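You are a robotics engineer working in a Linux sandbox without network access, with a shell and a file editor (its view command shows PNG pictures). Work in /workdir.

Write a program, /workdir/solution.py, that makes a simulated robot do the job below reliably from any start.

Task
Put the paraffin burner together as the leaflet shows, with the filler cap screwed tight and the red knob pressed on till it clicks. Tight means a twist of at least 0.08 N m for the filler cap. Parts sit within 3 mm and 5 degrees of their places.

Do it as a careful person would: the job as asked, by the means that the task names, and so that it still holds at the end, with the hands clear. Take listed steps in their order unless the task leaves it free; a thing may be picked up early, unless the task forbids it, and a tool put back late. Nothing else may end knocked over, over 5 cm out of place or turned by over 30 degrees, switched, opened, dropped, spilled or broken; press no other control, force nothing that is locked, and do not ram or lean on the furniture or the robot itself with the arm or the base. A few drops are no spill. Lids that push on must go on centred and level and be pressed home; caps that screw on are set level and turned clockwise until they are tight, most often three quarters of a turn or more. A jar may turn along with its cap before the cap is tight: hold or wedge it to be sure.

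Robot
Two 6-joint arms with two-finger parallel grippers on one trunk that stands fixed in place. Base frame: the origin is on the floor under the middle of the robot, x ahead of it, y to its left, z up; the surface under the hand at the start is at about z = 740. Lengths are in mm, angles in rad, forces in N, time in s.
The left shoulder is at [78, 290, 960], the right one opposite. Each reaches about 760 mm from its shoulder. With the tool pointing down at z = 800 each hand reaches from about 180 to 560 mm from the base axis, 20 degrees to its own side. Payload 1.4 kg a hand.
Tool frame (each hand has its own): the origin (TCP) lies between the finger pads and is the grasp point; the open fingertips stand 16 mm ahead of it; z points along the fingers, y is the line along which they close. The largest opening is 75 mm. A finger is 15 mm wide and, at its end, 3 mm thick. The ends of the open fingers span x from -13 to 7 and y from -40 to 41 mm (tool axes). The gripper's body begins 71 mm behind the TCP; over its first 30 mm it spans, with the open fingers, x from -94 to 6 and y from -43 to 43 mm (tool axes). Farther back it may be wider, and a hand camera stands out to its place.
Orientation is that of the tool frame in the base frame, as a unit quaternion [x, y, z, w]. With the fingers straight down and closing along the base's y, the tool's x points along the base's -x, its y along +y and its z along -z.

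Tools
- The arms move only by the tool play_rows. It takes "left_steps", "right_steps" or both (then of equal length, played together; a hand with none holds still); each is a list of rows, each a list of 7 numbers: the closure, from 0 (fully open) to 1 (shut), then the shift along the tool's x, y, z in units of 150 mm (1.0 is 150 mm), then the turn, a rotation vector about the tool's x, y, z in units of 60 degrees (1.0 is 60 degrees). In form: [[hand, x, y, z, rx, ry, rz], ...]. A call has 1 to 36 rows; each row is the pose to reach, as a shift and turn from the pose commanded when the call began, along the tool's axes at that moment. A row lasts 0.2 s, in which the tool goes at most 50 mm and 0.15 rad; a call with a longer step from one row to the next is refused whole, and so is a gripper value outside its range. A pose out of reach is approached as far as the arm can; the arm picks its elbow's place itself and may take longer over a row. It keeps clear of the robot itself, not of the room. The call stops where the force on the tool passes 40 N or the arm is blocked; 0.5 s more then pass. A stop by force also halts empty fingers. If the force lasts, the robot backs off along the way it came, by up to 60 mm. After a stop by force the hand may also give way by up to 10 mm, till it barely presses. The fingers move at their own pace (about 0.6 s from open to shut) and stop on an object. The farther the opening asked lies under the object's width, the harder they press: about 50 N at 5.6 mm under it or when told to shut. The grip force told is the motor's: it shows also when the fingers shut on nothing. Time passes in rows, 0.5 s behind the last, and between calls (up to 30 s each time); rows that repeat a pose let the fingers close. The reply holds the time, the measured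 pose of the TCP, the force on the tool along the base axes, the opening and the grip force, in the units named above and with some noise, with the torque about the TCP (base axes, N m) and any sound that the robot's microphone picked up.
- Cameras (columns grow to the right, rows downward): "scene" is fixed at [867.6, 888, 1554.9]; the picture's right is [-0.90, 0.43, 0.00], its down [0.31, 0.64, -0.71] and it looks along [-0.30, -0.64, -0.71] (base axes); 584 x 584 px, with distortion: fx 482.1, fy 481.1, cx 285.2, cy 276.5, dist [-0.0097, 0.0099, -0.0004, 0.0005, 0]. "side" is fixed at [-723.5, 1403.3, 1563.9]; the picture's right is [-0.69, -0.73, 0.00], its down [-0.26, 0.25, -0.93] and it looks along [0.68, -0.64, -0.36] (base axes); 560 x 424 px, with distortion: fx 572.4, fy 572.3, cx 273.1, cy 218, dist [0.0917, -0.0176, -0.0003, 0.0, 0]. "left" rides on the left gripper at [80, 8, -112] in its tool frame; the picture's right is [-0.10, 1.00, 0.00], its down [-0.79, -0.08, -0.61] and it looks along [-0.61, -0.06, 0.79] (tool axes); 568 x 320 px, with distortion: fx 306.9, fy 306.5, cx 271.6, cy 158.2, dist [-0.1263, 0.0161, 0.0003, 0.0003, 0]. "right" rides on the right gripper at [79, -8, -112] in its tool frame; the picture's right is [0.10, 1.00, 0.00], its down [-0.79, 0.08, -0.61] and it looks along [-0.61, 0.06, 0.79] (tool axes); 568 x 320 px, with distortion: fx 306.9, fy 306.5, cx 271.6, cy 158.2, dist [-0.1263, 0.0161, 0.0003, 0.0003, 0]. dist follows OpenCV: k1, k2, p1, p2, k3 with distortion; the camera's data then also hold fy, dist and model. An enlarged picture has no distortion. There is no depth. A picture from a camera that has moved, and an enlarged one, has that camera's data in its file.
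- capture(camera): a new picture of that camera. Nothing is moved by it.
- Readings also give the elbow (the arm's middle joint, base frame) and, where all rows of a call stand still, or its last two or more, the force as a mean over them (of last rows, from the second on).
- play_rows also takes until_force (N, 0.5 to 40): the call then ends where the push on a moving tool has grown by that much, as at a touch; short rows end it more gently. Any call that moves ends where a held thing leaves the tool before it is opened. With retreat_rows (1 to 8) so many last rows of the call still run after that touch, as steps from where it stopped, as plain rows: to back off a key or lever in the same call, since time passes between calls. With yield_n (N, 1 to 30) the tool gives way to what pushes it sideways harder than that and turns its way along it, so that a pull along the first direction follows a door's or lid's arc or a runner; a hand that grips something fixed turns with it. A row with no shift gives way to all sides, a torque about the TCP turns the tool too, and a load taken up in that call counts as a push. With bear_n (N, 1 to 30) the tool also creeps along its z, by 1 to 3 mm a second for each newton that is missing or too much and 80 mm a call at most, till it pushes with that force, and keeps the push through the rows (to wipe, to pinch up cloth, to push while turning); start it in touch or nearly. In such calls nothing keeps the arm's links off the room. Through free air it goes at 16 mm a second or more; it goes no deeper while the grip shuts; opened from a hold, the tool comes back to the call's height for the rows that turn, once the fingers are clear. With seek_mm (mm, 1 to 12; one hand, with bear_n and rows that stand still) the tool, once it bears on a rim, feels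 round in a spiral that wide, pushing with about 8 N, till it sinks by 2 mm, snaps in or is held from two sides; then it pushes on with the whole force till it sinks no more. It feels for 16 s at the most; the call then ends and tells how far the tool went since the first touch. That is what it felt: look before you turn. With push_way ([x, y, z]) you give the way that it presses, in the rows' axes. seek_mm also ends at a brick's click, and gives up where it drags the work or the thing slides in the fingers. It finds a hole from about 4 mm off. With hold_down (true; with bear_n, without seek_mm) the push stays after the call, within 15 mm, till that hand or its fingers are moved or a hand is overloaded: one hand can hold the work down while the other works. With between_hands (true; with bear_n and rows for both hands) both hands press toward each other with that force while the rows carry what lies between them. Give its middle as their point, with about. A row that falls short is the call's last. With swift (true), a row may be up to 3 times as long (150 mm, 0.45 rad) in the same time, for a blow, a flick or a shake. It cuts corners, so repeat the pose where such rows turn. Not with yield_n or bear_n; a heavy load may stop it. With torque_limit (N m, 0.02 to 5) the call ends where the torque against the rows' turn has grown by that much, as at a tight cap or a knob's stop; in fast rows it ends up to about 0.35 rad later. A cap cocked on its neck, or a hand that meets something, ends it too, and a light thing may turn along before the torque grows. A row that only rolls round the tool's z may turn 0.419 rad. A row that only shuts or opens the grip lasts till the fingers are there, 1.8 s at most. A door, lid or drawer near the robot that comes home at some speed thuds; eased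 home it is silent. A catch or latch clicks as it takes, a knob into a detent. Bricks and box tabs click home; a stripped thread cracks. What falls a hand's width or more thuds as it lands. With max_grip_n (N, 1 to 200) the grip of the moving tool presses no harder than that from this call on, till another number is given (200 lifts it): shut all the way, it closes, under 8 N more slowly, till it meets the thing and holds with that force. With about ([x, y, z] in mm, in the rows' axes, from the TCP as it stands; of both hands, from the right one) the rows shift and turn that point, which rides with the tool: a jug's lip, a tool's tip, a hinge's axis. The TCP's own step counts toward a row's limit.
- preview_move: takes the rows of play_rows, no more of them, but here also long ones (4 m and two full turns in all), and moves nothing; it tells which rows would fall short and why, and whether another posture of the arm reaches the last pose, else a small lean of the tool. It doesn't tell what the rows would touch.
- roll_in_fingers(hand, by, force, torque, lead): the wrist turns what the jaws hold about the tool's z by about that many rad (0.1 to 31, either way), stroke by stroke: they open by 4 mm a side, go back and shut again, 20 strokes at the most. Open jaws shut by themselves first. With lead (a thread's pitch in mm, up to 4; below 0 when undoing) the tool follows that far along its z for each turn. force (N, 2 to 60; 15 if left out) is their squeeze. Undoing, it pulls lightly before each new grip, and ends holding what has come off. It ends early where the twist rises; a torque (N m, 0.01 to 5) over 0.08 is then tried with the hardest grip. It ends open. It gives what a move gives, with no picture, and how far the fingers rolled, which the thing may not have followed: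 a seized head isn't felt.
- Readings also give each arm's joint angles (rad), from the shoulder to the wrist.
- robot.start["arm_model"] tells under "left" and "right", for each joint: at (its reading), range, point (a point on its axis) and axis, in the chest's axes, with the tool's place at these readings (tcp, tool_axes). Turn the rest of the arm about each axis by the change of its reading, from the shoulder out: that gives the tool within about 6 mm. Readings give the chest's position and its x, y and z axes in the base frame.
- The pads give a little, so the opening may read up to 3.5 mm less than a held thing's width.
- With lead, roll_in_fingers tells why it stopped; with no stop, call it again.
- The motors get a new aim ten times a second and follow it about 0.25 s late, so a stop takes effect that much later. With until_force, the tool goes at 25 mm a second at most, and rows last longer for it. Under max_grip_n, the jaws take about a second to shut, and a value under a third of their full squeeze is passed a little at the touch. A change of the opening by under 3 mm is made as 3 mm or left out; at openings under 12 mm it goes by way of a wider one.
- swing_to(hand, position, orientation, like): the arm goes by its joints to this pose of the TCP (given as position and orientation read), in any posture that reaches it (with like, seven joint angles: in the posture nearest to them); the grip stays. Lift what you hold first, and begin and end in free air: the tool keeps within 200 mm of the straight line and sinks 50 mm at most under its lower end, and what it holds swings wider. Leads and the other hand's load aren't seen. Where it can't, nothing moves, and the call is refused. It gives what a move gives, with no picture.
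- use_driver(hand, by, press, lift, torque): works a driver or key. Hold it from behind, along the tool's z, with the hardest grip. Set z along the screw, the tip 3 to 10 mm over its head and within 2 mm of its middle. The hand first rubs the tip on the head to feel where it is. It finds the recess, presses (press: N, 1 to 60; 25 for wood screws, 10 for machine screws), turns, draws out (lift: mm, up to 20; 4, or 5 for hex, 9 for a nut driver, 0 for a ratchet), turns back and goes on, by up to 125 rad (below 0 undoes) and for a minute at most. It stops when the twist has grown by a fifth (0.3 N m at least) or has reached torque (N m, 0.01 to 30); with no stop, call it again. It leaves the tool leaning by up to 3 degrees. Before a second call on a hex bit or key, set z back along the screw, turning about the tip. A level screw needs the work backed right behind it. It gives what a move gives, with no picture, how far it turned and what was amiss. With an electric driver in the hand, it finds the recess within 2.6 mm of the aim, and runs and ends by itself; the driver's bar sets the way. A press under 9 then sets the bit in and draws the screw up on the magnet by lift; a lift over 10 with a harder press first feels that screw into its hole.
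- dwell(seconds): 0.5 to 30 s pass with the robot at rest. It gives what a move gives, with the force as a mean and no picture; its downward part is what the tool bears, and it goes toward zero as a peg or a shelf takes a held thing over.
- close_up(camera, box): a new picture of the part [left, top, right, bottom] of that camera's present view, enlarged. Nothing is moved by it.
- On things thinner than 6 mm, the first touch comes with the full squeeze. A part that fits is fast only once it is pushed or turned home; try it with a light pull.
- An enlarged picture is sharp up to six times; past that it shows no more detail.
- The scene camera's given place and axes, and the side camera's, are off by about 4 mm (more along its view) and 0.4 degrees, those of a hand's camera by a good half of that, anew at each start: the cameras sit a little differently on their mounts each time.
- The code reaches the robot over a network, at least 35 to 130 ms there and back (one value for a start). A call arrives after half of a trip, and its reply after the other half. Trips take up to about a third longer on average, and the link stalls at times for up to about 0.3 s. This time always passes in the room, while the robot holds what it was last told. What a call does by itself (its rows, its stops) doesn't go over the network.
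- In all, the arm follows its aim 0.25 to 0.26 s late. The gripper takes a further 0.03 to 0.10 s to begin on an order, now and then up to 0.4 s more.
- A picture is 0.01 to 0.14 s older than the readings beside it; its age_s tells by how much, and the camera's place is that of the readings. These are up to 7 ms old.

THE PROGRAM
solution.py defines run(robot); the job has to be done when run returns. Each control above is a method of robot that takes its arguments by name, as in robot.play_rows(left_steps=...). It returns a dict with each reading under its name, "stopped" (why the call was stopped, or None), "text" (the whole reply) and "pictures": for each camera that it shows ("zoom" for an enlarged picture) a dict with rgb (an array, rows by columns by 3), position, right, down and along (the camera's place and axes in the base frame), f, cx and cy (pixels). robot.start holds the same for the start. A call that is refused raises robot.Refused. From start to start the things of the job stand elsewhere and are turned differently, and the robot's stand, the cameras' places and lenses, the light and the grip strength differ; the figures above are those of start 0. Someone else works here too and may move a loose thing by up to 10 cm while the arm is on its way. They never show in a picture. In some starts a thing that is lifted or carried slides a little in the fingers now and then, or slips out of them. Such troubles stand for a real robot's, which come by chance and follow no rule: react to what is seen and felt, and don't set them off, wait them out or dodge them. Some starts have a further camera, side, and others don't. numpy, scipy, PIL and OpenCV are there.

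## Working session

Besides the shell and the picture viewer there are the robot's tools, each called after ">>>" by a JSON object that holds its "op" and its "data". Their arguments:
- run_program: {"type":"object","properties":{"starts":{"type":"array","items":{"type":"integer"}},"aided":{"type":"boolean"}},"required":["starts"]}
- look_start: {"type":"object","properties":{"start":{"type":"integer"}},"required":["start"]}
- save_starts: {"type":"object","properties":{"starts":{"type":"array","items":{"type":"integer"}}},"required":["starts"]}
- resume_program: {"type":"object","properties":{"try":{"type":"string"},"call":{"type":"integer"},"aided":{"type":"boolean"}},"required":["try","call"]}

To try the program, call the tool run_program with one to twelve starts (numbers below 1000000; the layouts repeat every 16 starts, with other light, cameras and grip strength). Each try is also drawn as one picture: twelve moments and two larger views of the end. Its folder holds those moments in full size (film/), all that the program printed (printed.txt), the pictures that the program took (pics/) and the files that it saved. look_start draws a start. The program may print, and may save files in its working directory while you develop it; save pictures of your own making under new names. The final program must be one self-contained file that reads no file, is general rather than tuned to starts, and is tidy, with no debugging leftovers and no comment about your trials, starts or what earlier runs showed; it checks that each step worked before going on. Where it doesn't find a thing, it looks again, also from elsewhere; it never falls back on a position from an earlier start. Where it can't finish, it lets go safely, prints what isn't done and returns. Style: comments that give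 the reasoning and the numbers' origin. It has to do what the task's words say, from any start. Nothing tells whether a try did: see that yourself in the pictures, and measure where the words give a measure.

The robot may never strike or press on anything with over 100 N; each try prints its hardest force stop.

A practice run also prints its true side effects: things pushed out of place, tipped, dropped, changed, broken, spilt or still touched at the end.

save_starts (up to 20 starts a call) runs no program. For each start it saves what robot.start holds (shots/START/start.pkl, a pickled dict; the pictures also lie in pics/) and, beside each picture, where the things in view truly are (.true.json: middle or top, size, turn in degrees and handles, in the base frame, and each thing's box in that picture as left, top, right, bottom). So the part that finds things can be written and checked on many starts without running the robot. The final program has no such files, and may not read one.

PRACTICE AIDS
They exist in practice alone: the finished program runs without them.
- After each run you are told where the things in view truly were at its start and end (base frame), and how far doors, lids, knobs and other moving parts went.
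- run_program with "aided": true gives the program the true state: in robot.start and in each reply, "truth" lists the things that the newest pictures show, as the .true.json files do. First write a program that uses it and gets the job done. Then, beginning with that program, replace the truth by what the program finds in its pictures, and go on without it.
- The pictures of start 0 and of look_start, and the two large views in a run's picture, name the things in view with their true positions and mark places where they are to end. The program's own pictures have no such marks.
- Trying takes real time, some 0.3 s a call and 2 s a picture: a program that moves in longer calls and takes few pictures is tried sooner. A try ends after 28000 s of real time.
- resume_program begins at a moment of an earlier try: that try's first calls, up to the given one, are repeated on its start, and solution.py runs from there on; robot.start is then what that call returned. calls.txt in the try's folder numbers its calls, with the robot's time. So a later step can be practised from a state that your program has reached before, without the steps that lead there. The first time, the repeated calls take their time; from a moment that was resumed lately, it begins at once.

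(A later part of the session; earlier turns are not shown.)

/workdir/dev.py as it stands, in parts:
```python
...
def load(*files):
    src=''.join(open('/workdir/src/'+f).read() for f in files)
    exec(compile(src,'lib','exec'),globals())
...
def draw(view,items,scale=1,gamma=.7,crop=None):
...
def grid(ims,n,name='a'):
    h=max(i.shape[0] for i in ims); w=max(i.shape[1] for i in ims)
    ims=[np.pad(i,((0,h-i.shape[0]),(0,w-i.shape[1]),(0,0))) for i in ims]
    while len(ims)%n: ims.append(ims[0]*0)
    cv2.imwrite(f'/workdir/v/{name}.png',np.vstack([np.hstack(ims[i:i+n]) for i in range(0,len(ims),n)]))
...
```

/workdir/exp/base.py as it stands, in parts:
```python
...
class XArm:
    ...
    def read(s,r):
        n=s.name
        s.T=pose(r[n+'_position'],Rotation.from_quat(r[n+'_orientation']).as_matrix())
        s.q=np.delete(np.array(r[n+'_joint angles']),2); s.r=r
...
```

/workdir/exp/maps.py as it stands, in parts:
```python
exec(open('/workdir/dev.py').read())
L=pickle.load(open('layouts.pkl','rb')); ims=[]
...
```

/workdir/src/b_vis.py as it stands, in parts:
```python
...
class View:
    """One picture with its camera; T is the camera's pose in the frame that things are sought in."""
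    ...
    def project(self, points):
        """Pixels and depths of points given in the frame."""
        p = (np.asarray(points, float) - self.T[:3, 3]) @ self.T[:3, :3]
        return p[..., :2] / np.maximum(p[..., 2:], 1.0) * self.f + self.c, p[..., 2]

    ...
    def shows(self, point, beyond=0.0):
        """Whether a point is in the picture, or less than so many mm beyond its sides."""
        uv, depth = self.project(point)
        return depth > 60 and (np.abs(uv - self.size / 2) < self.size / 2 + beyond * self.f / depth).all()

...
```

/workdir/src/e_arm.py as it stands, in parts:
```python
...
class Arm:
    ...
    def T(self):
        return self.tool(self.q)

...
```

```bash
cd /workdir && cat src/i_job.py exp/dbg.py; cat lg.sh mk.sh ins.py
```

```text
# ---------------------------------------------------------------- the job

class Job(Hands):
    """Putting the parts onto the tank: one hand brings a part, the other one watches from the side."""

    def check_tank(self, arm):
        """Measure the tank anew: it is light, and someone may have moved it."""
        for each, swing in ((arm, 0), (arm, 0.6), (arm, -0.6), (self.room.other(arm), 0)):
            if self.face(each, apply(self.tank.T, [0, 0, 60]), swing, 0.5, 330, [self.tank]) and self.sight_tank(each):
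                return
        raise Trouble("the tank doesn't show")

    def anchored(self, arm, points, reach, pivot, turn=0.0):
        """A view of these points, its camera placed by the tank in it; what the arm reads wrong then drops out."""
        view = self.look(arm, points, reach + 4)
        view.hiders.pop(self.tank)
        fit = locate([view], self.tank.shape, self.tank.T, reach, spread(3.0, 0.3, 0.5 + 57 * turn, pivot), spins(0.03, turn), max(0.8, reach / 12))
        DBG['anchor'] = DBG.get('anchor', [])[-3:] + [fit.support, fit.count, apply(fit.T, pivot) - apply(self.tank.T, pivot)]
        if fit.support < 0.25 or fit.count < 60:
            note("no tank", [view], [(self.tank.shape, fit.T)], *DBG['anchor'][-3:])
            return None
        view.error = self.tank.T @ inv(fit.T)
        view.T, view.hiders[self.tank] = view.error @ view.T, self.tank.T
        return view

    def sight(self, arm, part, reach):
        """See a held part against the tank with both hands; gives what takes its pose as read to the true one."""
        self.check_load(arm)
        pivot, radius = np.r_[part.seat[:2], part.mouth], part.corners[-1, 0] + 6
        below = apply(self.tank.T, [pivot + [*around(radius, a), z] for a in (0, 90, 180, 270) for z in (0, -25)])
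        points = np.vstack([part.outline(arm.T @ arm.hold), below])
        own, far = (self.anchored(each, points, reach, pivot) for each in (arm, self.room.other(arm)))
        views = [view for view in (own, far) if view]
        if not views:
            raise Trouble("the tank isn't where it was")
        for view in views:
            view.hiders.pop(part)
        tool = own.error @ arm.T if own else arm.T
        fit = self.find_load(views, part, tool, arm.hold, [reach, 2 if own else reach, reach])
        rel = inv(self.tank.T) @ fit.T
        note('sight ' + part.name, views, [(self.tank.shape, self.tank.T), (part.shape, fit.T)], *DBG['anchor'], '| part', fit.support, fit.count, 'dhold', twist_between(arm.hold, inv(tool) @ fit.T) * [1, 1, 1, 57, 57, 57])
        say('    off', rel[:3, 3] - pivot, 'tilt', np.degrees(rel[:2, 2]), 'sd', np.sqrt(np.diag(fit.cov)) * [1, 1, 1, 57, 57, 57] if fit.count else None)
        if fit.support < 0.2:
            raise Trouble("the %s doesn't show in the fingers" % part.name)
        arm.hold = inv(tool) @ fit.T if own else pose(R=(inv(tool) @ fit.T @ inv(arm.hold))[:3, :3]) @ arm.hold
        return fit.T @ inv(arm.T @ arm.hold)

    def align(self, arm, part, S):
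        """Bring a held part upright and right over the mouth of its seat; gives the error of the readings there."""
        H, planned = raised(S, part.mouth - part.seat[2] + 6), arm.hold
        error = self.sight(arm, part, 12)
        if np.linalg.norm(twist_between(planned, arm.hold)[3:]) > 0.12:
            raise Trouble("the %s has turned in the fingers" % part.name)
        arm.glide(inv(error) @ raised(H, 10) @ inv(arm.hold))
        for _ in range(4):
            arm.settle(inv(error) @ H @ inv(arm.hold))
            error = self.sight(arm, part, 4)
            miss = twist_between(H, error @ arm.T @ arm.hold)
            # The tightest fits, wick and collar, are still led in from 1 mm off.
            if np.hypot(*miss[:2]) < 0.9 and np.linalg.norm(miss[3:6 - part.round]) < 0.02:
                break
        return error

    def insert(self, arm, part, S, error):
        """Lower an aligned part into its seat and press it home; False if it won't go."""
        if part.shape is KNOB:
            # Its spring begins right in the mouth. Pushed hard, the arm reads too low, so only the click tells.
            self.lower(arm, S, error, lambda z: 2)
            T = arm.T
            for push in self.PUSHES[3:]:
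                if not arm.clicked:
                    arm.go(T, lag=arm.yielding(push), stride=6)
                    self.check_load(arm)
                    say('    press', push, (inv(S) @ error @ arm.T @ arm.hold)[:3, 3], arm.force)
            return arm.clicked
        thread = 5.0 if part.shape is CAP else 0      # the cap stops where its thread begins
        home, depth = raised(S, thread), part.mouth - part.seat[2] - thread
        for _ in range(2):
            # A part that still stands on the rim is never forced; one that is nearly home needs no more than a nudge.
            if self.lower(arm, home, error, lambda z: 7 if z > depth - 4 or z < 2.5 else 24) > 2.5:
                return False
            # It may have slid in the fingers instead of going in.
            error = self.sight(arm, part, 6)
            if (inv(home) @ error @ arm.T @ arm.hold)[2, 3] < 2.0:
                return True
        return False

    def mount(self, arm, part):
        """Put the part in a hand onto the burner."""
        other = self.room.other(arm)
        self.check_tank(other)
        cost, S = self.mounting(arm, part, arm.hold)
        if cost == np.inf or not self.travel(arm, raised(S, self.over(part)) @ inv(arm.hold)):
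            raise part.snag("mount", arm, arm.hold, "there is no way to bring the %s to its place" % part.name)
        self.check_load(arm)
        # The other camera tells most when it looks square to this one's heading.
        mouth = apply(self.tank.T, [*part.seat[:2], part.mouth + 4])
        swing = wrap(facing(arm.T) - other.chain.side * np.pi / 2 - other.bearing(mouth))
        self.face(other, mouth, np.clip(swing, -0.6, 0.6), 0.5, 230)
        hover, arm.clicked = arm.T, False
        try:
            if not self.insert(arm, part, S, self.align(arm, part, S)):
                raise Trouble("the %s won't go into its place" % part.name)
        except Trouble as trouble:
            arm.go(raised(arm.T, hover[2, 3] - arm.T[2, 3]), stride=6.0)
            raise part.snag("mount", arm, arm.hold, trouble)
        self.let_go(arm)
        part.T, part.placed = self.seat(part), True

    def stroke(self, part):
        """The arm and the poses for the longest clockwise stroke on the cap; the more upright the hand, the better."""
        swings, body, choices = np.radians(np.arange(120, -121, -10)), hand_balls(part.opening), []
        for arm in self.arms:
            for pitch in PITCHES:
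                poses = [pinch(apply(part.T, part.grip), arm.bearing(part.T[:3, 3]) + swing, pitch, False) for swing in swings]
                free = [self.room.risk(arm, [G, backed(G, 25), backed(G, 55)], body) < 14 for G in poses]
                choices += [(len(run) - 10 * abs(pitch) - part.wariness("take", arm, inv(poses[0])), arm, poses[run[0]:run[-1] + 1])
                            for run in np.split(np.arange(len(free)), np.flatnonzero(np.diff(free)) + 1) if free[run[0]] and len(run) > 3]
        if not choices:
            raise Trouble("there is no room to turn the filler cap")
        return max(choices, key=lambda choice: choice[0])[1:]

    def screw(self, part):
        """Turn the cap clockwise, 10 degrees at a time, till it is tight.

        The joints' friction is as large as the 0.08 N m that are asked, so the twist reading has to pass 0.2. Or the
        other hand sees the tank turn along: that takes a twist of 0.2 or more, as the tank has to drag the arm with it.
        """
        self.check_tank(max(self.arms, key=lambda arm: np.linalg.norm(arm.T[:3, 3] - self.seat(part)[:3, 3])))
        part.T, part.missing = raised(self.seat(part), 3), False      # halfway down the thread
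        arm, poses = self.stroke(part)
        other, hold = self.room.other(arm), inv(pinch(part.grip, 0, pitch_of(poses[0]), False))
        say("screw", arm.name, np.degrees(pitch_of(poses[0])), len(poses))
        if not self.travel(arm, backed(poses[0], 55), part.opening):
            raise part.snag("take", arm, hold, "there is no way to the filler cap")
        self.face(other, apply(self.tank.T, [0, 0, 60]), 0, 0.5, 400, [self.tank])
        if self.room.gaps(arm, [arm.joints(G) for G in poses], arm.body())[-1].min() < 15:
            self.park(other)
        part.T = poses[0] @ hold
        self.close_in(arm, part, hold)
        centre = apply(part.T, part.grip)
        centre[2] = apply(self.seat(part), part.grip)[2] + 2
        poses = [pinch(centre, facing(G), pitch_of(G), False) for G in poses]
        points, pivot = self.tank.outline(self.tank.T), [0, 0, 60]
        start, twists = self.anchored(other, points, 12, pivot), []

        def tight(G):
            arm.go(G, lag=arm.yielding(4))
            twists.append(arm.reply[arm.name + "_moment"][2])
            say('  turn', len(twists), arm.T[:3, 3] - G[:3, 3], 'M', arm.reply[arm.name + '_moment'], 'F', arm.force, 'dq', arm.lag * 1000, 'w', arm.width)
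            if not part.fills(arm.width):
                raise Trouble("the fingers came off the filler cap")
            if start and (twists[-1] > 0.12 or len(twists) % 3 == 0):
                now = self.anchored(other, points, 12, pivot, 0.15)
                say('     tank turned', now and np.degrees(heading_of((now.error @ inv(start.error))[:, 0])), DBG['anchor'][-3:])
                if now and heading_of((now.error @ inv(start.error))[:, 0]) > 0.035:
                    return True
            return len(twists) > 1 and min(twists[-2:]) > 0.2 or len(twists) > 130      # the thread takes 75 steps

        try:
            while not any(tight(G) for G in poses[1:]):
                arm.go(arm.T)
                arm.fingers(part.ajar)
                arm.go(*poses[::-1])
                arm.fingers(0)
        finally:
            arm.go(arm.T)
            arm.fingers(part.opening)
            self.back_off(arm, 55)
            self.check_tank(other)
            part.T = self.seat(part)

    def inspect(self, part):
        """Where a part lies that was let go of on its seat, as both hands see it; None if it doesn't show."""
        S, part.T = self.seat(part), None
        views = [view for view in (self.anchored(arm, part.outline(S), 16, part.seat) for arm in self.arms) if view]
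        leans = [pose(R=rot(w)) for w in lattice([0.14, 0.14, 0], 0.07)]
        fit = locate(views, part.shape, S, [3, 3, 8], spread([2, 2, 8], 2, 0.01 if part.round else 1))
        if fit.support < 0.35:
            fit = locate(views, part.shape, raised(S, 10), [8, 8, 22], spread([5, 5, 15], 8, 0.01 if part.round else 1), leans, 1.3, 6)
        rel = inv(S) @ fit.T
        if views: note('after ' + part.name, views, [(self.tank.shape, self.tank.T), (part.shape, fit.T)], fit.support, fit.count, rel[:3, 3], np.degrees(rel[:2, 2]))
        say('TRUTH', truth_rel(self.robot, part))
        return fit.T if fit.support >= 0.35 else None

    def finish(self, part):
        """Check a part on its seat: within 2.5 of the 3 mm and 4 of the 5 degrees, and the cap right down its thread."""
        if part.shape is CAP:
            self.screw(part)
        T = self.inspect(part)
        miss = np.zeros(6) if T is None else twist_between(self.seat(part), T)
        if np.linalg.norm(miss[:3]) > 2.5 or np.linalg.norm(miss[3:5]) > np.radians(4) or part.shape is CAP and miss[2] > 1.2:
            part.T, part.placed = T, part.shape is CAP
            raise Trouble("the %s isn't home" % part.name)
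        self.tank.shape, part.done = self.tank.shape + part.shape.at(*part.seat), True

    def step(self, part):
        """One move toward having a part in its place."""
        if part.placed:
            return self.finish(part)
        for arm in self.arms:
            self.check_load(arm)
            if arm.load:
                direct, (ways, mounts) = self.mounting(arm, part, arm.hold)[0], self.ways(part)
                if direct < mounts.min() + self.DETOUR + 3 or not self.set_down(arm, self.relays(part, ways, mounts), direct):
                    self.mount(arm, part)
                return
        if any(thing.missing for thing in [self.holder] + self.parts):
            for arm in self.arms:
                self.back_off(arm, self.calibration.table + 200 - arm.T[2, 3])
            self.search()
        like = [each for each in self.parts if each.shape is part.shape and each.T is not None]
        if not like:
            raise Trouble("the %s is nowhere to be seen" % part.name)
        source, arm, hold = self.plan(like)
        for name in ("T", "slot", "missing", "last"):       # any leg will do for any socket
            vars(source)[name], vars(part)[name] = vars(part)[name], vars(source)[name]
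        self.take(arm, part, hold)

    def assemble(self):
        self.calibrate()
        self.search()
        for part in self.parts:
            if part is self.legs[0]:
                # The far legs first, so that no hand has to reach over one.
                base = min((arm.chain.base for arm in self.arms), key=lambda base: np.linalg.norm(base - self.tank.T[:3, 3]))
                seats = sorted((leg.seat for leg in self.legs), key=lambda seat: -np.linalg.norm(apply(self.tank.T, seat) - base))
                for leg, seat in zip(self.legs, seats):
                    leg.seat = seat
            troubles = 0
            for _ in range(30):
                try:
                    self.step(part)
                except Trouble as trouble:
                    troubles += 1
                    print("At the %s: %s." % (part.name, trouble))
                    say("TROUBLE", part.name, trouble)
                if part.done or troubles > 8:
                    break
            if not part.done:
                return

    def withdraw(self):
        """Stand down whatever is still held and take the hands away."""
        for arm in self.arms:
            try:
                if arm.load:
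                    self.set_down(arm, [(0, S) for S in self.spots(arm.load)])
                self.park(arm)
            except Trouble as trouble:
                print("On leaving: %s." % trouble)


def run(robot):
    job = Job(robot)
    try:
        job.assemble()
    except Trouble as trouble:
        print("Given up: %s." % trouble)
    job.withdraw()
    left = [part.name for part in job.parts if not part.done]
    print("Not in place: %s." % ", ".join(left) if left else "The burner is put together.")


# ---- dev only
import pickle, time
np.set_printoptions(precision=2, suppress=True, linewidth=200)
LOG = open('log.txt', 'w')
DBG = dict(n=0, t0=time.time(), robot=None, notes=[])
def say(*a):
    print('[%5.0f|%4.0f]' % (DBG.get('time', 0), time.time() - DBG['t0']), *[np.round(x, 2) if isinstance(x, (float, np.floating)) else x for x in a], flush=True, file=LOG)
def note(tag, views, items, *rest):
    DBG['n'] += 1
    say('#%d' % DBG['n'], tag, *rest)
    ims = []
    for view in views:
        im = (255 * (view.rgb[:, :, ::-1] / 255.) ** .7).astype(np.uint8)
        im[view.free == 0] = im[view.free == 0] // 2 + np.array([40, 0, 0], np.uint8)
        im = cv2.resize(im, None, fx=1.5, fy=1.5, interpolation=cv2.INTER_CUBIC)
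        saved = view.hiders
        for k, (shape, T) in enumerate(items):
            view.hiders = {t: P for t, P in saved.items() if t.shape is not shape}
            for u, v in (view.edges(shape, T, 2.0)[1] + .5) * 1.5 - .5:
                cv2.circle(im, (int(round(u * 4)), int(round(v * 4))), 3, [(255, 0, 255), (0, 255, 255), (255, 255, 0)][k % 3], -1, cv2.LINE_AA, 2)
        view.hiders = saved
        ims.append(im[::-1, ::-1] if im.shape[0] < im.shape[1] else im)
    im = np.ascontiguousarray(np.hstack(ims))
    cv2.putText(im, '%d %s' % (DBG['n'], tag), (5, 20), 0, .6, (0, 0, 255), 2)
    cv2.imwrite('n%03d.jpg' % DBG['n'], im, [cv2.IMWRITE_JPEG_QUALITY, 88])
    rec = dict(tag=tag, items=[(vars(s), T) for s, T in items], rest=rest,
               views=[dict(T=v.T, q=getattr(v, 'q', None), arm=getattr(getattr(v, 'arm', None), 'name', None), f=v.f, c=v.c, rgb=cv2.imencode('.png', v.rgb)[1], free=cv2.imencode('.png', v.free)[1], hiders=[(t.name, vars(t.shape), P) for t, P in v.hiders.items()]) for v in views])
    pickle.dump(rec, open('n%03d.pkl' % DBG['n'], 'wb'))
_read = Arm.read
def _logged(self, reply):
    _read(self, reply)
    DBG['time'] = reply['time']
    if 'truth' in reply: DBG['truth'] = reply['truth']
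    extra = [l for l in reply['text'].split('\n') if l and not l.startswith(('left_', 'right_', 'time', 'chest', 'left joints', 'right joints'))]
    if extra and reply['time'] > 0: say('  REPLY', self.name, extra)
Arm.read = _logged
NAMES = {'knob': 'wick knob', 'filler cap': 'filler cap', 'wick': 'burner wick', 'collar': 'burner collar', 'narrow tube': 'narrow flame tube', 'wide tube': 'wide flame tube', 'jacket': 'burner jacket', 'spreader': 'flame spreader', 'leg': 'burner leg', 'pot stand': 'pot stand', 'tank': 'paraffin burner tank', 'leg holder': 'leg holder'}
def tpose(t): return pose([t["centre"][0], t["centre"][1], t["foot_top_z"][0]], yawed(np.radians(t["yaw"] + (30 if "tank" in t["name"] or "stand" in t["name"] else 0))))
def from_truth(job, truth):
    left = list(truth)
    for thing in job.room.things:
        for t in left:
            if t['name'] == NAMES.get(thing.name):
                thing.T = tpose(t); left.remove(t); break
def truth_now(robot):
    r = robot.capture(camera='scene')
    return r.get('truth', [])
def truth_rel(robot, part):
    if 'truth' not in robot.start: return None
    tr = truth_now(robot); K = [tpose(t) for t in tr if 'tank' in t['name']]
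    if not K: return None
    c = [(apply(inv(K[0]), [t['centre'][0], t['centre'][1], t['foot_top_z'][0]]) - part.seat, t.get('tilt')) for t in tr if t['name'] == NAMES[part.name]]
    return min(c, key=lambda p: np.linalg.norm(p[0]), default=None), 'tank', K[0][:2, 3], round(np.degrees(heading_of(K[0][:, 0])))
#!/bin/sh
# usage: lg.sh RUN pattern [width]
grep -E "$2" /workdir/runs/$1/log.txt | sed 's/np.float64//g; s/array//g; s/  */ /g; s/\[ /[/g; s/|[ 0-9]*\]/]/' | cut -c1-${3:-170}
#!/bin/sh
# usage: mk.sh extra files...   (library first)
cd /workdir
cat src/*.py "$@" > solution.py
python3 -m py_compile solution.py && rm -rf __pycache__
import re,sys
for run in sys.argv[1:]:
    out=''
    for l in open(f'/workdir/runs/{run}/log.txt'):
        nums=lambda s:[float(x) for x in re.findall(r'-?\d+\.?\d*',s)]
        l=l[13:]
        if l.startswith('plan'): out+='\n'+' '.join(l.split()[1:]).split(' takes')[0].replace('None','')+':'
        elif l.strip().startswith('off'): out+=' o(%.1f,%.1f,%.0f)'%tuple(nums(l)[:3])
        elif l.strip().startswith('at'):
            t=' (%.1f,%.1f,%.0f)'%tuple(nums(l)[:3])
            if not out.endswith(t): out+=t
        elif 'TROUBLE' in l: out+=' TROUBLE'
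    print(run,out)
```

```bash
cd /workdir && for s in 48 51 57; do echo == $s; ./lg.sh 016_start$s "screw" 100; ./lg.sh 016_start$s " turn [0-9]|tank turned" 200 | tail -9; ./lg.sh 016_start$s "after filler" 200;  done; ls runs/016_start49 | head -40; tail -5 runs/016_start49/log.txt
```

```text
== 48
[572] screw left 0.0 25
[764] turn 69 [-0.68 -2.08 -4.95] M [0.03, -0.02, 0.02] F [1.8 -0.4 2.5] dq [-1.14 9.82 11.02 -0.44 -2.62 1.23] w 30.6
[764] tank turned -0.31 [0.6002485206245722, 718, ([-0.88, 0.14, -0.26])]
[768] turn 70 [-0.83 -1.43 -4.97] M [0.02, -0.03, 0.05] F [1.4 0.3 2.8] dq [0.29 8.46 13.36 1.73 -3.25 -9.71] w 30.6
[769] turn 71 [-1.98 -2.11 -5.42] M [-0.04, 0.01, 0.15] F [-3.1 -0.6 2.4] dq [-3.52 7.86 11.75 1.97 -8.34 -7.85] w 30.6
[769] tank turned -0.28 [0.5651823827817914, 709, ([-0.91, 0.06, -0.22])]
[772] turn 72 [-2.37 -0.29 -5.8 ] M [-0.2, 0.11, 0.34] F [-0.5 0.1 3.3] dq [-0.33 7.92 9.84 9.69 -8.22 -30.1 ] w 30.6
[772] tank turned -0.22 [0.5671716279187817, 718, ([-0.88, -0.02, -0.2 ])]
[792] turn 73 [-2.59 1.81 -4.24] M [0.08, -0.24, 0.32] F [-4.7 -0.9 2.8] dq [-0.21 18.46 0.56 10.42 8.61 -38.75] w 30.2
[792] tank turned -0.26 [0.6086258453568539, 730, ([-0.94, -0.1 , -0.24])]
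[802] #51 after filler cap 0.6 123 [0.24 0.06 0.15] [0.48 0.2 ]
== 51
[1263] screw left 0.0 25
[1468] turn 70 [-0.16 -1.2 -4.12] M [-0.11, 0.04, 0.06] F [2.3 2.2 2.3] dq [0.87 2.44 10.46 8.02 -9.23 -2.93] w 30.7
[1470] turn 71 [-1.43 -0.52 -4.26] M [-0.05, 0.01, 0.15] F [-1.1 -0.7 2.2] dq [3.19 1.39 10.93 9.72 -11.78 -12.14] w 30.7
[1470] tank turned 0.35 [0.5530622174130431, 448, ([0.1 , -1.11, 0.7 ])]
[1473] turn 72 [-0.79 -1.03 -4.2 ] M [0.01, -0.12, 0.09] F [1.3 1.2 2.9] dq [0.26 -1.47 15.25 9.19 -11.59 -17.65] w 30.7
[1473] tank turned 0.36 [0.5484057791769128, 425, ([0.11, -1.14, 0.68])]
[1492] turn 73 [-1.61 -0.18 -2.14] M [0.1, -0.1, 0.37] F [-2.2 -0.6 2.5] dq [2.82 12.6 5.31 11.09 18.2 -41.6 ] w 30.4
[1492] tank turned 0.52 [0.5302512436940546, 465, ([0.09, -0.6 , 0.35])]
[1495] turn 74 [-1.92 0.01 -2.66] M [-0.04, 0.03, 0.41] F [-1.6 -1.5 3.4] dq [1.73 12.06 4.11 8.42 12.88 -46.16] w 31.0
[1495] tank turned 0.52 [0.5264833626659127, 460, ([0.07, -0.59, 0.34])]
[1505] #57 after filler cap 0.6 254 [0.66 0.21 -0.14] [-0.2 -0.1]
== 57
[639] screw left 10.0 24
[882] turn 70 [0.27 -0.43 -3.03] M [-0.05, -0.2, 0.05] F [-3.8 -1.6 3.1] dq [-2.6 13.71 13.16 -5.73 3.37 -9.92] w 31.0
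[883] turn 71 [0.54 0.63 -2.78] M [0.02, 0.01, 0.09] F [2.2 0.9 4.4] dq [-0.12 18.94 4.45 3.02 3.8 -6.75] w 31.0
[884] turn 72 [0.31 -0.2 -2.56] M [-0.05, -0.1, 0.15] F [2.9 -1.2 3.7] dq [-1.44 17.03 8.8 -3.11 4.63 -14.55] w 31.0
[884] tank turned -0.38 [0.5042004247668782, 600, ([-2.62, 0.25, 0.24])]
[888] turn 73 [-0.27 -0.28 -2.54] M [-0.02, -0.12, 0.11] F [-0.6 0.2 1.2] dq [-0.98 16.83 9.13 -7.06 5.35 -20.11] w 31.0
[889] turn 74 [-0.65 1.9 -2.71] M [0.04, -0.01, 0.33] F [-0.5 -1.6 2.2] dq [4.51 16.16 9.6 -12.53 4.03 -41.05] w 31.0
[889] tank turned -0.4 [0.4915955633093916, 629, ([-2.7 , 0.24, 0.27])]
[892] turn 75 [0.19 3.37 -2.36] M [0.08, 0.01, 0.26] F [5.1 0.2 3.7] dq [6.69 20.19 3.7 -2.4 1.17 -31.5 ] w 31.0
[892] tank turned -0.38 [0.5272402241717086, 631, ([-2.76, 0.23, 0.28])]
[902] #52 after filler cap 0.53 258 [-0.06 0.01 0.03] [0.51 -0.6 ]
log.txt
n001.jpg
n001.pkl
n002.jpg
n002.pkl
n003.jpg
n003.pkl
n004.jpg
n004.pkl
n005.jpg
n005.pkl
n006.jpg
n006.pkl
n007.jpg
n007.pkl
n008.jpg
n008.pkl
n009.jpg
n009.pkl
n010.jpg
n010.pkl
n011.jpg
n011.pkl
n012.jpg
n012.pkl
pics
printed.txt
solution.py
[   78| 108] tank [444.12 217.74 739.8 ] -0.38 [0, 0, 0, 0, 0, 0, 0, 0, 0, 0] 34.29
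[   80| 111] #11 cal 0.54 790
[   80| 112] tank [444.07 217.73 739.79] -0.38 [0, 0, 0, 0, 0, 0, 0, 0, 0, 0, 0] 35.64
[  127| 222] leaflet [(np.float64(0.34), 0.45, array([836.,  20.])), (np.float64(0.25), 0.23, array([273., 551.])), (np.float64(0.22), 0.33, array([858., 151.])), (np.float64(0.19), 0.1, array([272., 335.]))]
[  127| 222] #12 leaflet
```

```bash
cd /workdir && free -m; nproc; for s in 49 50 53 54 55; do echo == $s; cat runs/016_start$s/printed.txt | tail -3; tail -1 runs/016_start$s/log.txt | cut -c1-100; ls -la --time-style=full-iso runs/016_start$s/log.txt | cut -c30-; done; for s in 48 51 57; do grep -A3 "#12 leaflet" runs/016_start$s/log.txt | cut -c1-100; done; cat /sys/fs/cgroup/memory.max 2>/dev/null; cat /sys/fs/cgroup/memory.events 2>/dev/null; dmesg 2>/dev/null | tail
```

```text
               total        used        free      shared  buff/cache   available
Mem:            3984         310        3543          13         357        3673
Swap:              0           0           0
2
== 49
[  127| 222] #12 leaflet
 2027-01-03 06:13:23.563816217 +0000 runs/016_start49/log.txt
== 50
[  126| 226] #12 leaflet
 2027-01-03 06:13:27.419816044 +0000 runs/016_start50/log.txt
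== 53
[  124| 220] #12 leaflet
 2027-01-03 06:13:20.555816352 +0000 runs/016_start53/log.txt
== 54
[  116| 217] #12 leaflet
 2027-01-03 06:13:15.647816572 +0000 runs/016_start54/log.txt
== 55
[  132| 233] #12 leaflet
 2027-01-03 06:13:17.619816484 +0000 runs/016_start55/log.txt
[  122| 187] #12 leaflet
[  122| 236] guess pot stand 0.35 [602. 534.]
[  153| 757] #13 see pot stand 0.53 1166 0.87 [3.18 5.55 0.95] 30
[  153| 815] guess leg holder 0.22 [725. 915.]
[  127| 194] #12 leaflet
[  127| 240] guess pot stand 0.26 [ 90. 786.]
[  162| 762] #13 see pot stand 0.52 1161 0.92 [-4.11  8.49  0.87] 30
[  162| 809] guess leg holder 0.15 [575. 170.]
[  129| 213] #12 leaflet
[  129| 255] guess pot stand 0.31 [414. 694.]
[  163| 762] #13 see pot stand 0.5 1157 0.51 [-1.5   7.43  1.02] 30
[  163| 811] guess leg holder 0.26 [285. 975.]
```

```bash
cd /workdir && ./lg.sh 016_start51 "guess collar|see collar|TROUBLE" 150 | head -30
```

```text
[444] guess collar 0.03 [26. 519.]
[463] #30 see collar 0.12 434 3.85 [-7.62 1.8 -0.15] 30
[2015] TROUBLE collar the collar is nowhere to be seen
[2212] TROUBLE collar the collar is nowhere to be seen
[2408] TROUBLE collar the collar is nowhere to be seen
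[2602] TROUBLE collar the collar is nowhere to be seen
[2796] TROUBLE collar the collar is nowhere to be seen
[2995] TROUBLE collar the collar is nowhere to be seen
[3190] TROUBLE collar the collar is nowhere to be seen
[3383] TROUBLE collar the collar is nowhere to be seen
[3580] TROUBLE collar the collar is nowhere to be seen
```

```bash
cd /workdir && python3 -c "import numpy; print(numpy.__version__)"; head -5 runs/016_start48/calls.txt; wc -l runs/016_start48/calls.txt; awk '{print $2}' runs/016_start48/calls.txt | sed 's/(.*//' | sort | uniq -c | sort -rn | head; grep -E "plan |after " runs/016_start48/log.txt | cut -c1-90; du -sh runs; df -h /workdir | tail -1
```

```text
2.3.5
1 0.1 s capture
2 4.2 s close_up
3 8.0 s swing_to
4 12.0 s play_rows
5 12.2 s close_up
941 runs/016_start48/calls.txt
      1 998.2
      1 995.8
      1 994.0
      1 993.4
      1 993.0
      1 987.4
      1 98.8
      1 98.7
      1 979.0
      1 968.5
[  300|1033] plan knob 3.57 left 0.0 direct takes 2.97 mounts 0.6 direct 3.57
[  417|1217] #33 after knob 0.62 217 [-0.23 -0.28 -0.1 ] [0.32 0.22]
[  417|1221] plan filler cap 5.31 left 10.0 direct takes 3.54 mounts 1.57 direct 5.31
[  802|2000] #51 after filler cap 0.6 123 [0.24 0.06 0.15] [0.48 0.2 ]
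[  802|2003] plan wick 2.31 left 20.0 direct takes 1.06 mounts 0.95 direct 2.31
[  900|2146] #60 after wick 0.54 319 [-0.15  0.59  0.1 ] [ 0.28 -0.19]
[  900|2150] plan collar 5.69 left 20.0 direct takes 2.84 mounts 1.83 direct 5.69
[ 1038|2335] #70 after collar 0.54 569 [ 0.12  1.44 -0.21] [-0.01  0.11]
[ 1038|2337] plan narrow tube 5.34 left 52.0 direct takes 0.84 mounts 0.17 direct 5.34
[ 1176|2564] #82 after narrow tube 0.6 286 [0.54 0.15 0.1 ] [ 0.39 -0.27]
[ 1176|2567] plan wide tube 1.39 left 20.0 direct takes 0.68 mounts 0.63 direct 1.39
[ 1315|2787] #93 after wide tube 0.73 240 [0.78 0.95 0.27] [ 0.09 -0.23]
[ 1315|2793] plan jacket 11.4 right 68.0 direct takes 2.12 mounts 1.19 direct 11.4
[ 1474|3187] #106 after jacket 0.43 299 [ 2.27  0.77 -0.62] [-0.17 -0.09]
[ 1474|3190] plan spreader 8.94 left 28.0 direct takes 3.54 mounts 3.62 direct 8.94
[ 1604|3468] #117 after spreader 0.7 205 [-2.44  0.28 -0.01] [ 0.03 -0.01]
[ 1604|3472] plan leg 2.51 left 36.0 direct takes 0.94 mounts 0.51 direct 2.51
[ 1768|3784] #126 after leg 0.55 260 [-1.5   0.21 -0.06] [-0.14  0.04]
[ 1768|3788] plan leg 4.44 left 52.0 direct takes 0.91 mounts 0.46 direct 4.44
[ 1924|4070] #136 after leg 0.48 256 [-0.26  0.77  1.2 ] [-0.22 -0.14]
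[ 1924|4073] plan leg 5.78 left 60.0 direct takes 0.98 mounts 0.12 direct 5.78
[ 2080|4361] #148 after leg 0.58 244 [-0.27  0.07 -0.73] [-0.01 -0.05]
[ 2080|4363] plan pot stand 7.34 left 20.0 direct takes 6.28 mounts 0.82 direct 7.34
[ 2248|4697] #159 after pot stand 0.5 848 [-0.43 -0.2  -0.54] [ 0.3  -0.33]
1.3G	runs
/dev/vda        252G  2.8G   79G   4% /
```

```bash
cd /workdir && cat dev.py | head -80; ls runs/016_start51/pics | wc -l; ls runs/016_start51/pics | head -8; ls shots | head -30; cat exp/fake.py
```

```text
import pickle, glob, json, time, sys
def load(*files):
    src=''.join(open('/workdir/src/'+f).read() for f in files)
    exec(compile(src,'lib','exec'),globals())
load('a_kin.py','b_vis.py','c_parts.py','d_cal.py')
np.set_printoptions(precision=2,suppress=True,linewidth=200)
def draw(view,items,scale=1,gamma=.7,crop=None):
    im=(255*(view.rgb[:,:,::-1]/255.)**gamma).astype(np.uint8)
    im=cv2.resize(im,None,fx=scale,fy=scale,interpolation=cv2.INTER_CUBIC)
    al=[]
    for it in items:
        shape,T=it[:2]; col=it[2] if len(it)>2 else (255,0,255)
        uv=view.edges(shape,T,2.0)[1]; al.append(uv)
        for u,v in (uv+.5)*scale-.5: cv2.circle(im,(int(round(u*4)),int(round(v*4))),3,col,-1,cv2.LINE_AA,2)
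    if crop and len(np.vstack(al)):
        a=np.vstack(al)*scale; c=(a.min(0)+a.max(0))/2; h=(a.max(0)-a.min(0)).max()*.56
        s=crop/2/h
        im=cv2.warpAffine(im,np.array([[s,0,crop/2-c[0]*s],[0,s,crop/2-c[1]*s]]),(crop,crop),flags=cv2.INTER_AREA)
    return im
def grid(ims,n,name='a'):
    h=max(i.shape[0] for i in ims); w=max(i.shape[1] for i in ims)
    ims=[np.pad(i,((0,h-i.shape[0]),(0,w-i.shape[1]),(0,0))) for i in ims]
    while len(ims)%n: ims.append(ims[0]*0)
    cv2.imwrite(f'/workdir/v/{name}.png',np.vstack([np.hstack(ims[i:i+n]) for i in range(0,len(ims),n)]))
def pics(run): return [l for l in pickle.load(open(f'/workdir/runs/{run}/log.pkl','rb')) if l['kind']=='pic']
def tpose(t): return pose([t["centre"][0],t["centre"][1],t["foot_top_z"][0]],yawed(np.radians(t["yaw"]+(30 if "tank" in t["name"] or "stand" in t["name"] else 0))))
def locate0(view,shape,T,reach=30,cov=None,scales=(-.06,0,.06),spins=(0,),grain=1.2,top=4,**kw):
    cov=spread(20,5,5) if cov is None else cov
    eye=view.T[:3,3]; C=[]
    for s in scales:
      for sp in spins:
        T1=T@pose(R=yawed(sp)); T1[:3,3]+=s*(T[:3,3]-eye)
        for sc,a,b,mid in slide(view,shape,T1,reach,grain,2):
            T2=T1.copy(); T2[:3,3]+=(b-a)*np.linalg.norm(mid-eye)
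            R=rot(np.cross(a,b)); T3=pose(eye+R@(T1[:3,3]-eye),R@T1[:3,:3])
            C.append((sc,T3))
    C.sort(key=lambda c:-c[0])
    F=[refine([view],shape,c[1],T,cov,reaches=(4,2.5,1.5,1,.6,.4,.4),**kw) for c in C[:top]]
    return max(F,key=lambda f:f.support)
def bundle(make,par,free,obs,reach=.5,iters=6,verbose=True,prior=None):
    """obs: list of [view,T]; fits the free parameters and all poses"""
    for it in range(iters):
        shape=make(par); n=len(free)
        Hs=np.zeros((n,n)); gs=np.zeros(n); sup=[]
        for o in obs:
            view,T=o[:2]; cov=o[2] if len(o)>2 else spread(20,5,5)
            f=refine([view],shape,T,o[3] if len(o)>3 else T,cov,reaches=(reach,)); o[1]=T=f.T; sup.append(f.support)
            eye=apply(inv(T),view.T[:3,3])
            pts,uv,normal,edge=edges_id(view,shape,T,1.5)
            depth=view.project(apply(T,pts))[1]; px=max(reach*view.f[0]/np.median(depth),2.)
            off,w=find_edges(view,uv,normal,px); w=w/(1+(off/(.4*px))**2)**2/px**2
            nn=normal*view.f/depth[:,None]
            pull=np.c_[nn,-(nn*(uv-view.c)/view.f).sum(1)]@view.T[:3,:3].T@T[:3,:3]
            J=np.c_[pull,np.cross(pts,pull)]
            A=np.zeros((len(pts),n)); nc=len(shape.circles); nl=len(shape.lines)
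            for k,name in enumerate(free):
                s2=make({**par,name:par[name]+1e-3})
                dc=(s2.circles-shape.circles)/1e-3; dw=(s2.walls-shape.walls)/1e-3; dl=(s2.lines-shape.lines)/1e-3
                d=np.zeros_like(pts); m=edge<nc; e=edge[m]
                d[m]=dc[e,:3]+dc[e,3:]*np.c_[unit(pts[m,:2]-shape.circles[e,:2]),np.zeros(m.sum())]
                m=(edge>=nc)&(edge<nc+nl); e=edge[m]-nc; d[m]=(dl[e,:3]+dl[e,3:])/2
                m=edge>=nc+nl; e=(edge[m]-nc-nl)//2
                d[m,:2]=dw[e,:2]+dw[e,2:3]*unit(pts[m,:2]-shape.walls[e,:2])
                A[:,k]=(d*pull).sum(1)
            Hp=J.T@(J*w[:,None])+np.linalg.inv(cov); B=A.T@(J*w[:,None]); K=B@np.linalg.inv(Hp)
            Hs+=A.T@(A*w[:,None])-K@B.T; gs+=A.T@(w*off)-K@(J.T@(w*off)+(np.linalg.inv(cov)@twist_between(T,o[3]) if len(o)>3 else 0))
        d=np.linalg.solve(Hs+np.eye(n)*.5,gs)
        for k,name in enumerate(free): par[name]+=d[k]
    if verbose: print('support',np.mean(sup).round(3),{k:round(float(par[k]),2) for k in free})
    return par
def edge_stats(shape,obs,reach=.6):
    S={}
    for o in obs:
        view,T=o[:2]
        pts,uv,normal,edge=edges_id(view,shape,T,1.5)
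        depth=view.project(apply(T,pts))[1]; k=view.f[0]/np.median(depth); px=max(reach*k,2.)
        off,w=find_edges(view,uv,normal,px)
        for e in np.unique(edge): S.setdefault(e,[]).append(np.c_[off[edge==e]/k,w[edge==e]])
    nc=len(shape.circles); nl=len(shape.lines)
    for e in sorted(S):
720
000_left.json
000_left.png
000_right.json
000_right.png
000_scene.json
000_scene.png
000_side.json
000_side.png
0
1
10
11
12
13
14
15
2
3
4
5
6
7
8
9
# kinematic dry run on the saved layouts: no vision, no contact
import sys, pickle, time, glob
src=''.join(open(f).read() for f in sorted(glob.glob('/workdir/src/*.py')))
exec(compile(src,'lib','exec'),globals())
np.set_printoptions(precision=1,suppress=True,linewidth=200)
DBG={}; OUT=[]; VERB=len(sys.argv)>2
def say(*a):
    if VERB and not a[0].startswith((' ','grasp','width')): print(*[round(float(x),1) if isinstance(x,float) else x for x in a],flush=True)
    if a[0]=='TROUBLE' and sum('!' in o for o in OUT[-6:])>2 and 'no hand' in str(a[2]): raise SystemExit
    if a[0]=='plan': OUT.append('\n  %-11s %4.1f %s%3.0f %s'%(a[1],a[2],a[3][0],a[4],'' if a[5]=='direct' else '(direct %.0f)'%a[-1]))
    if a[0]=='set down at': OUT.append(' ->%s'%a[1].round())
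    if a[0]=='screw': OUT.append(' screw %s%.0f/%d'%(a[1][0],a[2],a[3]))
    if a[0]=='TROUBLE': OUT.append(' !%s'%a[2])
def note(*a): pass
NAMES = {'knob': 'wick knob', 'filler cap': 'filler cap', 'wick': 'burner wick', 'collar': 'burner collar', 'narrow tube': 'narrow flame tube', 'wide tube': 'wide flame tube', 'jacket': 'burner jacket', 'spreader': 'flame spreader', 'leg': 'burner leg', 'pot stand': 'pot stand', 'tank': 'paraffin burner tank', 'leg holder': 'leg holder'}
def tpose(t): return pose([t["centre"][0], t["centre"][1], t["foot_top_z"][0]], yawed(np.radians(t["yaw"] + (30 if "tank" in t["name"] or "stand" in t["name"] else 0))))
class Robot:
    Refused=type('R',(Exception,),{})
    def __init__(s,n):
        s.start=pickle.load(open(f'/workdir/shots/{n}/start.pkl','rb')); s.r=dict(s.start); s.ch={'left':Chain(1),'right':Chain(-1)}; s.t=0
        s.q={k:np.delete(s.start[k+'_joint angles'],2) for k in s.ch}; s.grab={'left':0,'right':0}
    def out(s,k):
        s.r[k+'_joint angles']=np.insert(s.q[k],2,0); s.r[k+'_position']=s.ch[k].tool(s.q[k])[:3,3]; s.r['text']='snap'; s.r[k+'_moment']=[0,0,0.3 if s.t>1e9 else 0]; return dict(s.r)
    def play_rows(s,**kw):
        k='left' if 'left_steps' in kw else 'right'; row=np.array(kw[k+'_steps'][-1]); s.t+=.2*len(kw[k+'_steps'])+.6
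        s.q[k]=s.ch[k].joints(moved(s.ch[k].tool(s.q[k]),row[1:]*np.repeat([150,np.pi/3],3)))
        s.r[k+'_width']=max(75*(1-row[0]),s.grab[k] if row[0]==1 else 0); return s.out(k)
    def swing_to(s,hand,**kw): return s.out(hand)
rng=np.random.default_rng(1)
class Fake(Job):
    def look(s,*a,**k): return None
    def calibrate(s): s.tank.T=s.true['paraffin burner tank']; s.tank.missing=False; s.room.claim(s.tank.outline(s.tank.T)); [s.park(a) for a in s.arms]
    def sight_tank(s,arm): return True
    def search(s):
        if s.leaflet.T is not None: raise SystemExit
        for t in [s.holder]+s.parts:
            if t.missing: s.found(t,s.true[NAMES[t.name]])
        c=s.tank.T[:3,3]; h=heading_of(c)-0.22
        for r in range(800,1000,10):
            s.leaflet.T=pose([*(around(r,np.degrees(h))),740],yawed(h-np.pi/2))
            if all(LEAFLET.distance(apply(inv(s.leaflet.T),t.outline(t.T))).min()>35 for t in [s.tank,s.holder]+s.parts if t.T is not None): break
    def measure(s,arm,thing,T,reach,turn=0): s.robot.grab[arm.name]=thing.width; return pose(np.r_[rng.normal(0,.7,2),0])@T
    def review(s,*a): pass
    def travel(s,arm,goal,opening=None,polite=True):
        ok=Job.travel(s,arm,goal,opening,polite)
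        if not ok and polite and VERB:
            names=['fence','floor','trunk']+[t.name for t in s.room.things if t.T is not None]+['own','other']
            body=arm.body() if opening is None else np.vstack([arm.body(),arm.body(opening)])
            print('NOWAY',arm.name,'margin %.2f'%arm.margin(goal),goal[:3,3],'other at',s.room.other(arm).T[:3,3])
            for tag,q in (('from',arm.q),('to',arm.joints(goal))):
                g=s.room.gaps(arm,[q],body)[:,0]; print('   ',tag,[(n,round(x)) for n,x in zip(names,g) if x<45])
        return ok
    def sight_load(s,*a): pass
    def sight(s,*a): return np.eye(4)
    def anchored(s,*a): return None
    def inspect(s,part): part.T=None; return None
    def take(s,arm,part,hold):
        Job.take(s,arm,part,hold); g=apply(arm.hold,part.grip); arm.hold=pose(g+rng.normal(0,1.5,3)*[1,0,1])@pose(R=rot([0,rng.normal(0,.02),0]))@pose(-g)@arm.hold
L=pickle.load(open('/workdir/layouts.pkl','rb'))
for n in map(int,sys.argv[1].split(',')):
    t0=time.time(); job=Fake(Robot(n)); job.true={t['name']:tpose(t) for t in L[n]}; OUT.clear()
    lg=[np.array(t['centre']) for t in L[n] if 'leg' in t['name'] and 'hold' not in t['name']]
    if 'leg holder' not in job.true and lg: job.true['leg holder']=pose([*np.mean(lg,0)[:2],740],yawed(heading_of(lg[-1]-lg[0])))
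    _p=print
    if not VERB: print=lambda *a:None
    try: job.assemble(); job.withdraw()
    except SystemExit: pass
    print=_p
    print('== layout',n,'done' if job.parts[-1].done else 'FAILED','cpu %.0f s, robot %.0f s'%(time.time()-t0,job.robot.t),' |'.join(' '.join(l.split()) for l in ''.join(OUT).split('\n')),flush=True)
```

```bash
cd /workdir && sed -n 80,140p dev.py; ls runs/016_start51/pics | grep -v json | grep -v zoom | head -60 | tr '\n' ' '; python3 - <<'E'
import pickle,numpy as np
L=pickle.load(open('layouts.pkl','rb'))
for n in range(16):
    print(n,' '.join('%s(%d,%d)'%(t['name'].split()[-1][:3] if 'tube' not in t['name'] else t['name'][:3],*t['centre'][:2]) for t in L[n] if t['name']!='burner leg'))
E
```

```text
    for e in sorted(S):
        a=np.vstack(S[e]); d=shape.circles[e] if e<nc else shape.lines[e-nc] if e<nc+nl else shape.walls[(e-nc-nl)//2]
        if e>=nc+nl and (e-nc-nl)%2: continue
        print(e,d,len(a),'w %.2f  mean %.2f rms %.2f'%(a[:,1].mean(),np.average(a[:,0],weights=a[:,1]+1e-9),np.sqrt(np.average(a[:,0]**2,weights=a[:,1]+1e-9))))
class _T: pass
def mkshape(d): return Shape(**d)
def load_note(run,n):
    r=pickle.load(open(f'/workdir/runs/{run}/n{n:03d}.pkl','rb')); V=[]
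    for d in r['views']:
        v=View.__new__(View); v.T=d['T']; v.f=d['f']; v.c=d['c']; v.rgb=cv2.imdecode(d['rgb'],1); v.free=cv2.imdecode(d['free'],0)
        v.size=np.array(v.rgb.shape[1::-1]); v.cache={}; v.hiders={}
        for name,s,P in d['hiders']:
            t=_T(); t.name=name; t.shape=mkshape(s); v.hiders[t]=P
        V.append(v)
    return r['tag'],V,[(mkshape(s),T) for s,T in r['items']],r['rest']
def notes(run): return sorted(int(f[-7:-4]) for f in glob.glob(f'/workdir/runs/{run}/n*.pkl'))
def drop(view,name):
    view.hiders={t:P for t,P in view.hiders.items() if t.name!=name}; return view

def edges_id(view,shape,T,sp):
    pts,uv,normal=view.edges(shape,T,sp); eye=apply(inv(T),view.T[:3,3])
    allp=[];ids=[];k=0
    for key in ('circles','lines','walls'):
        for row in getattr(shape,key):
            p=Shape(**{key:row}).samples(eye,sp)[0]
            if key=='walls':
                h=len(p)//2; ids+= [k]*h+[k+1]*h; k+=2
            else: ids+=[k]*len(p); k+=1
            allp.append(p)
    from scipy.spatial import cKDTree
    edge=np.array(ids)[cKDTree(np.vstack(allp)).query(pts)[1]] if len(pts) else np.zeros(0,int)
    return pts,uv,normal,edge
000_left.png 000_right.png 000_scene.png 000_side.png 001_left.png 008_left.png 012_left.png 017_left.png 021_left.png 025_left.png 031_right.png 033_right.png 037_right.png 041_right.png 044_right.png 047_right.png 054_left.png 057_left.png 060_left.png 064_right.png 066_right.png 1001_left.png 1003_left.png 1006_left.png 1008_left.png 1011_right.png 1013_right.png 1015_right.png 1018_left.png 1020_left.png 1022_left.png 1025_left.png 1029_right.png 1032_right.png 1037_left.png 1039_left.png 1041_left.png 1044_right.png 1046_right.png 1050_left.png 1052_left.png 1055_left.png 1057_left.png 1060_right.png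 1062_right.png 1064_right.png 1067_left.png 1069_left.png 1071_left.png 1074_left.png 1078_right.png 1081_right.png 113_left.png 115_left.png 119_left.png 121_left.png 125_right.png 127_right.png 129_right.png 150_left.png 0 tan(503,240) wic(573,100) col(400,-119) nar(581,-155) wid(327,272) jac(669,-188) spr(482,-100) sta(608,523) cap(439,0) kno(341,196) hol(352,-282)
1 tan(436,219) wic(482,-118) col(329,-26) nar(392,-211) wid(627,216) jac(629,-431) spr(756,-305) sta(653,494) cap(430,-1) kno(528,-56) hol(466,-370)
2 tan(503,260) wic(517,-58) col(280,-25) nar(621,-186) wid(317,357) jac(269,243) spr(335,139) sta(405,540) cap(521,52) kno(341,234) hol(454,-132)
3 tan(303,526) wic(594,398) col(196,275) nar(752,389) wid(7,533) jac(477,395) spr(395,37) sta(102,791) cap(87,459) kno(243,380) hol(581,162) lea(540,669)
4 tan(454,192) wic(277,138) col(656,152) nar(463,42) wid(598,242) jac(646,-56) spr(306,-86) sta(477,500) cap(316,231) kno(403,358) hol(540,-211)
5 tan(574,258) wic(628,13) col(692,-194) nar(569,106) wid(366,188) jac(775,-47) spr(335,-56) sta(494,598) cap(399,395) kno(450,41) hol(513,-262)
6 tan(570,270) wic(541,95) col(372,53) nar(503,-161) wid(404,325) jac(399,166) spr(483,-88) sta(526,622) cap(341,451) kno(539,428) hol(624,-119)
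7 tan(571,139) wic(667,-34) col(573,-77) nar(628,-198) wid(553,301) jac(424,-386) spr(444,-78) sta(482,492) cap(406,11) kno(442,277) hol(438,-222)
8 tan(531,112) wic(607,-133) col(715,-237) nar(611,-300) wid(370,276) jac(483,-71) spr(257,-188) sta(548,536) cap(367,38) kno(377,344) hol(462,-254)
9 tan(568,281) wic(331,119) col(763,-175) nar(459,139) wid(517,474) jac(688,-79) spr(534,128) sta(404,695) cap(420,335) kno(412,209) hol(470,-144)
10 tan(495,324) wic(397,161) col(330,45) nar(515,86) wid(327,256) jac(669,-141) spr(631,-268) sta(354,586) cap(547,164) kno(519,490) hol(485,-156)
11 tan(525,197) wic(603,-13) col(248,289) nar(527,-229) wid(644,530) jac(554,-157) spr(363,-83) sta(367,573) cap(533,356) kno(354,260)
12 tan(551,160) wic(549,-336) col(490,-66) nar(577,-223) wid(687,358) jac(615,-78) spr(460,25) sta(563,612) cap(431,416) kno(377,183) hol(474,-216)
13 tan(534,136) wic(581,-83) col(385,-38) nar(363,-340) wid(358,197) jac(253,-167) spr(644,-294) sta(631,411) cap(346,275) kno(462,395) hol(473,-205)
14 tan(517,268) wic(534,73) col(258,-88) nar(399,135) wid(314,222) jac(718,-75) spr(410,-250) sta(597,584) cap(378,421) kno(283,290) hol(492,-197)
15 tan(539,186) wic(516,15) col(303,-224) nar(691,-217) wid(520,413) jac(710,-22) spr(347,-143) sta(390,601) cap(406,388) kno(291,277) hol(515,-224)
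```

```bash
cd /workdir && cat > /tmp/a.py <<'E'
exec(open('/workdir/dev.py').read())
import os
ims=[]
fs=sorted([f for f in glob.glob('runs/016_start51/pics/*.png') if 'zoom' not in f and ('left' in f or 'right' in f)],key=lambda f:int(os.path.basename(f).split('_')[0]))
for f in fs:
    n=int(os.path.basename(f).split('_')[0])
    if n>200: break
    j=json.load(open(f[:-4]+'.json')); j['rgb']=cv2.imread(f)[:,:,::-1]
    v=View(j)
    if v.shows(np.array([196,275,760.]),30):
        im=draw(v,[]); uv=v.project(np.array([196,275,760.]))[0]
        cv2.circle(im,tuple(uv.astype(int).tolist()),35,(0,0,255),1); cv2.putText(im,os.path.basename(f),(5,20),0,.6,(0,0,255),2)
        ims.append(im); print(f,v.T[:3,3])
grid(ims[:12],3)
E
python3 /tmp/a.py
```

```text
runs/016_start51/pics/064_right.png [ 185.5 -206.4 1151.2]
runs/016_start51/pics/121_left.png [  71.8  212.2 1068.2]
runs/016_start51/pics/125_right.png [  75.6 -242.9 1090.7]
runs/016_start51/pics/166_right.png [ 184.6 -112.  1121.8]
runs/016_start51/pics/183_right.png [ 184.6 -205.7 1150.1]
runs/016_start51/pics/198_left.png [  71.8  212.1 1068.7]
```

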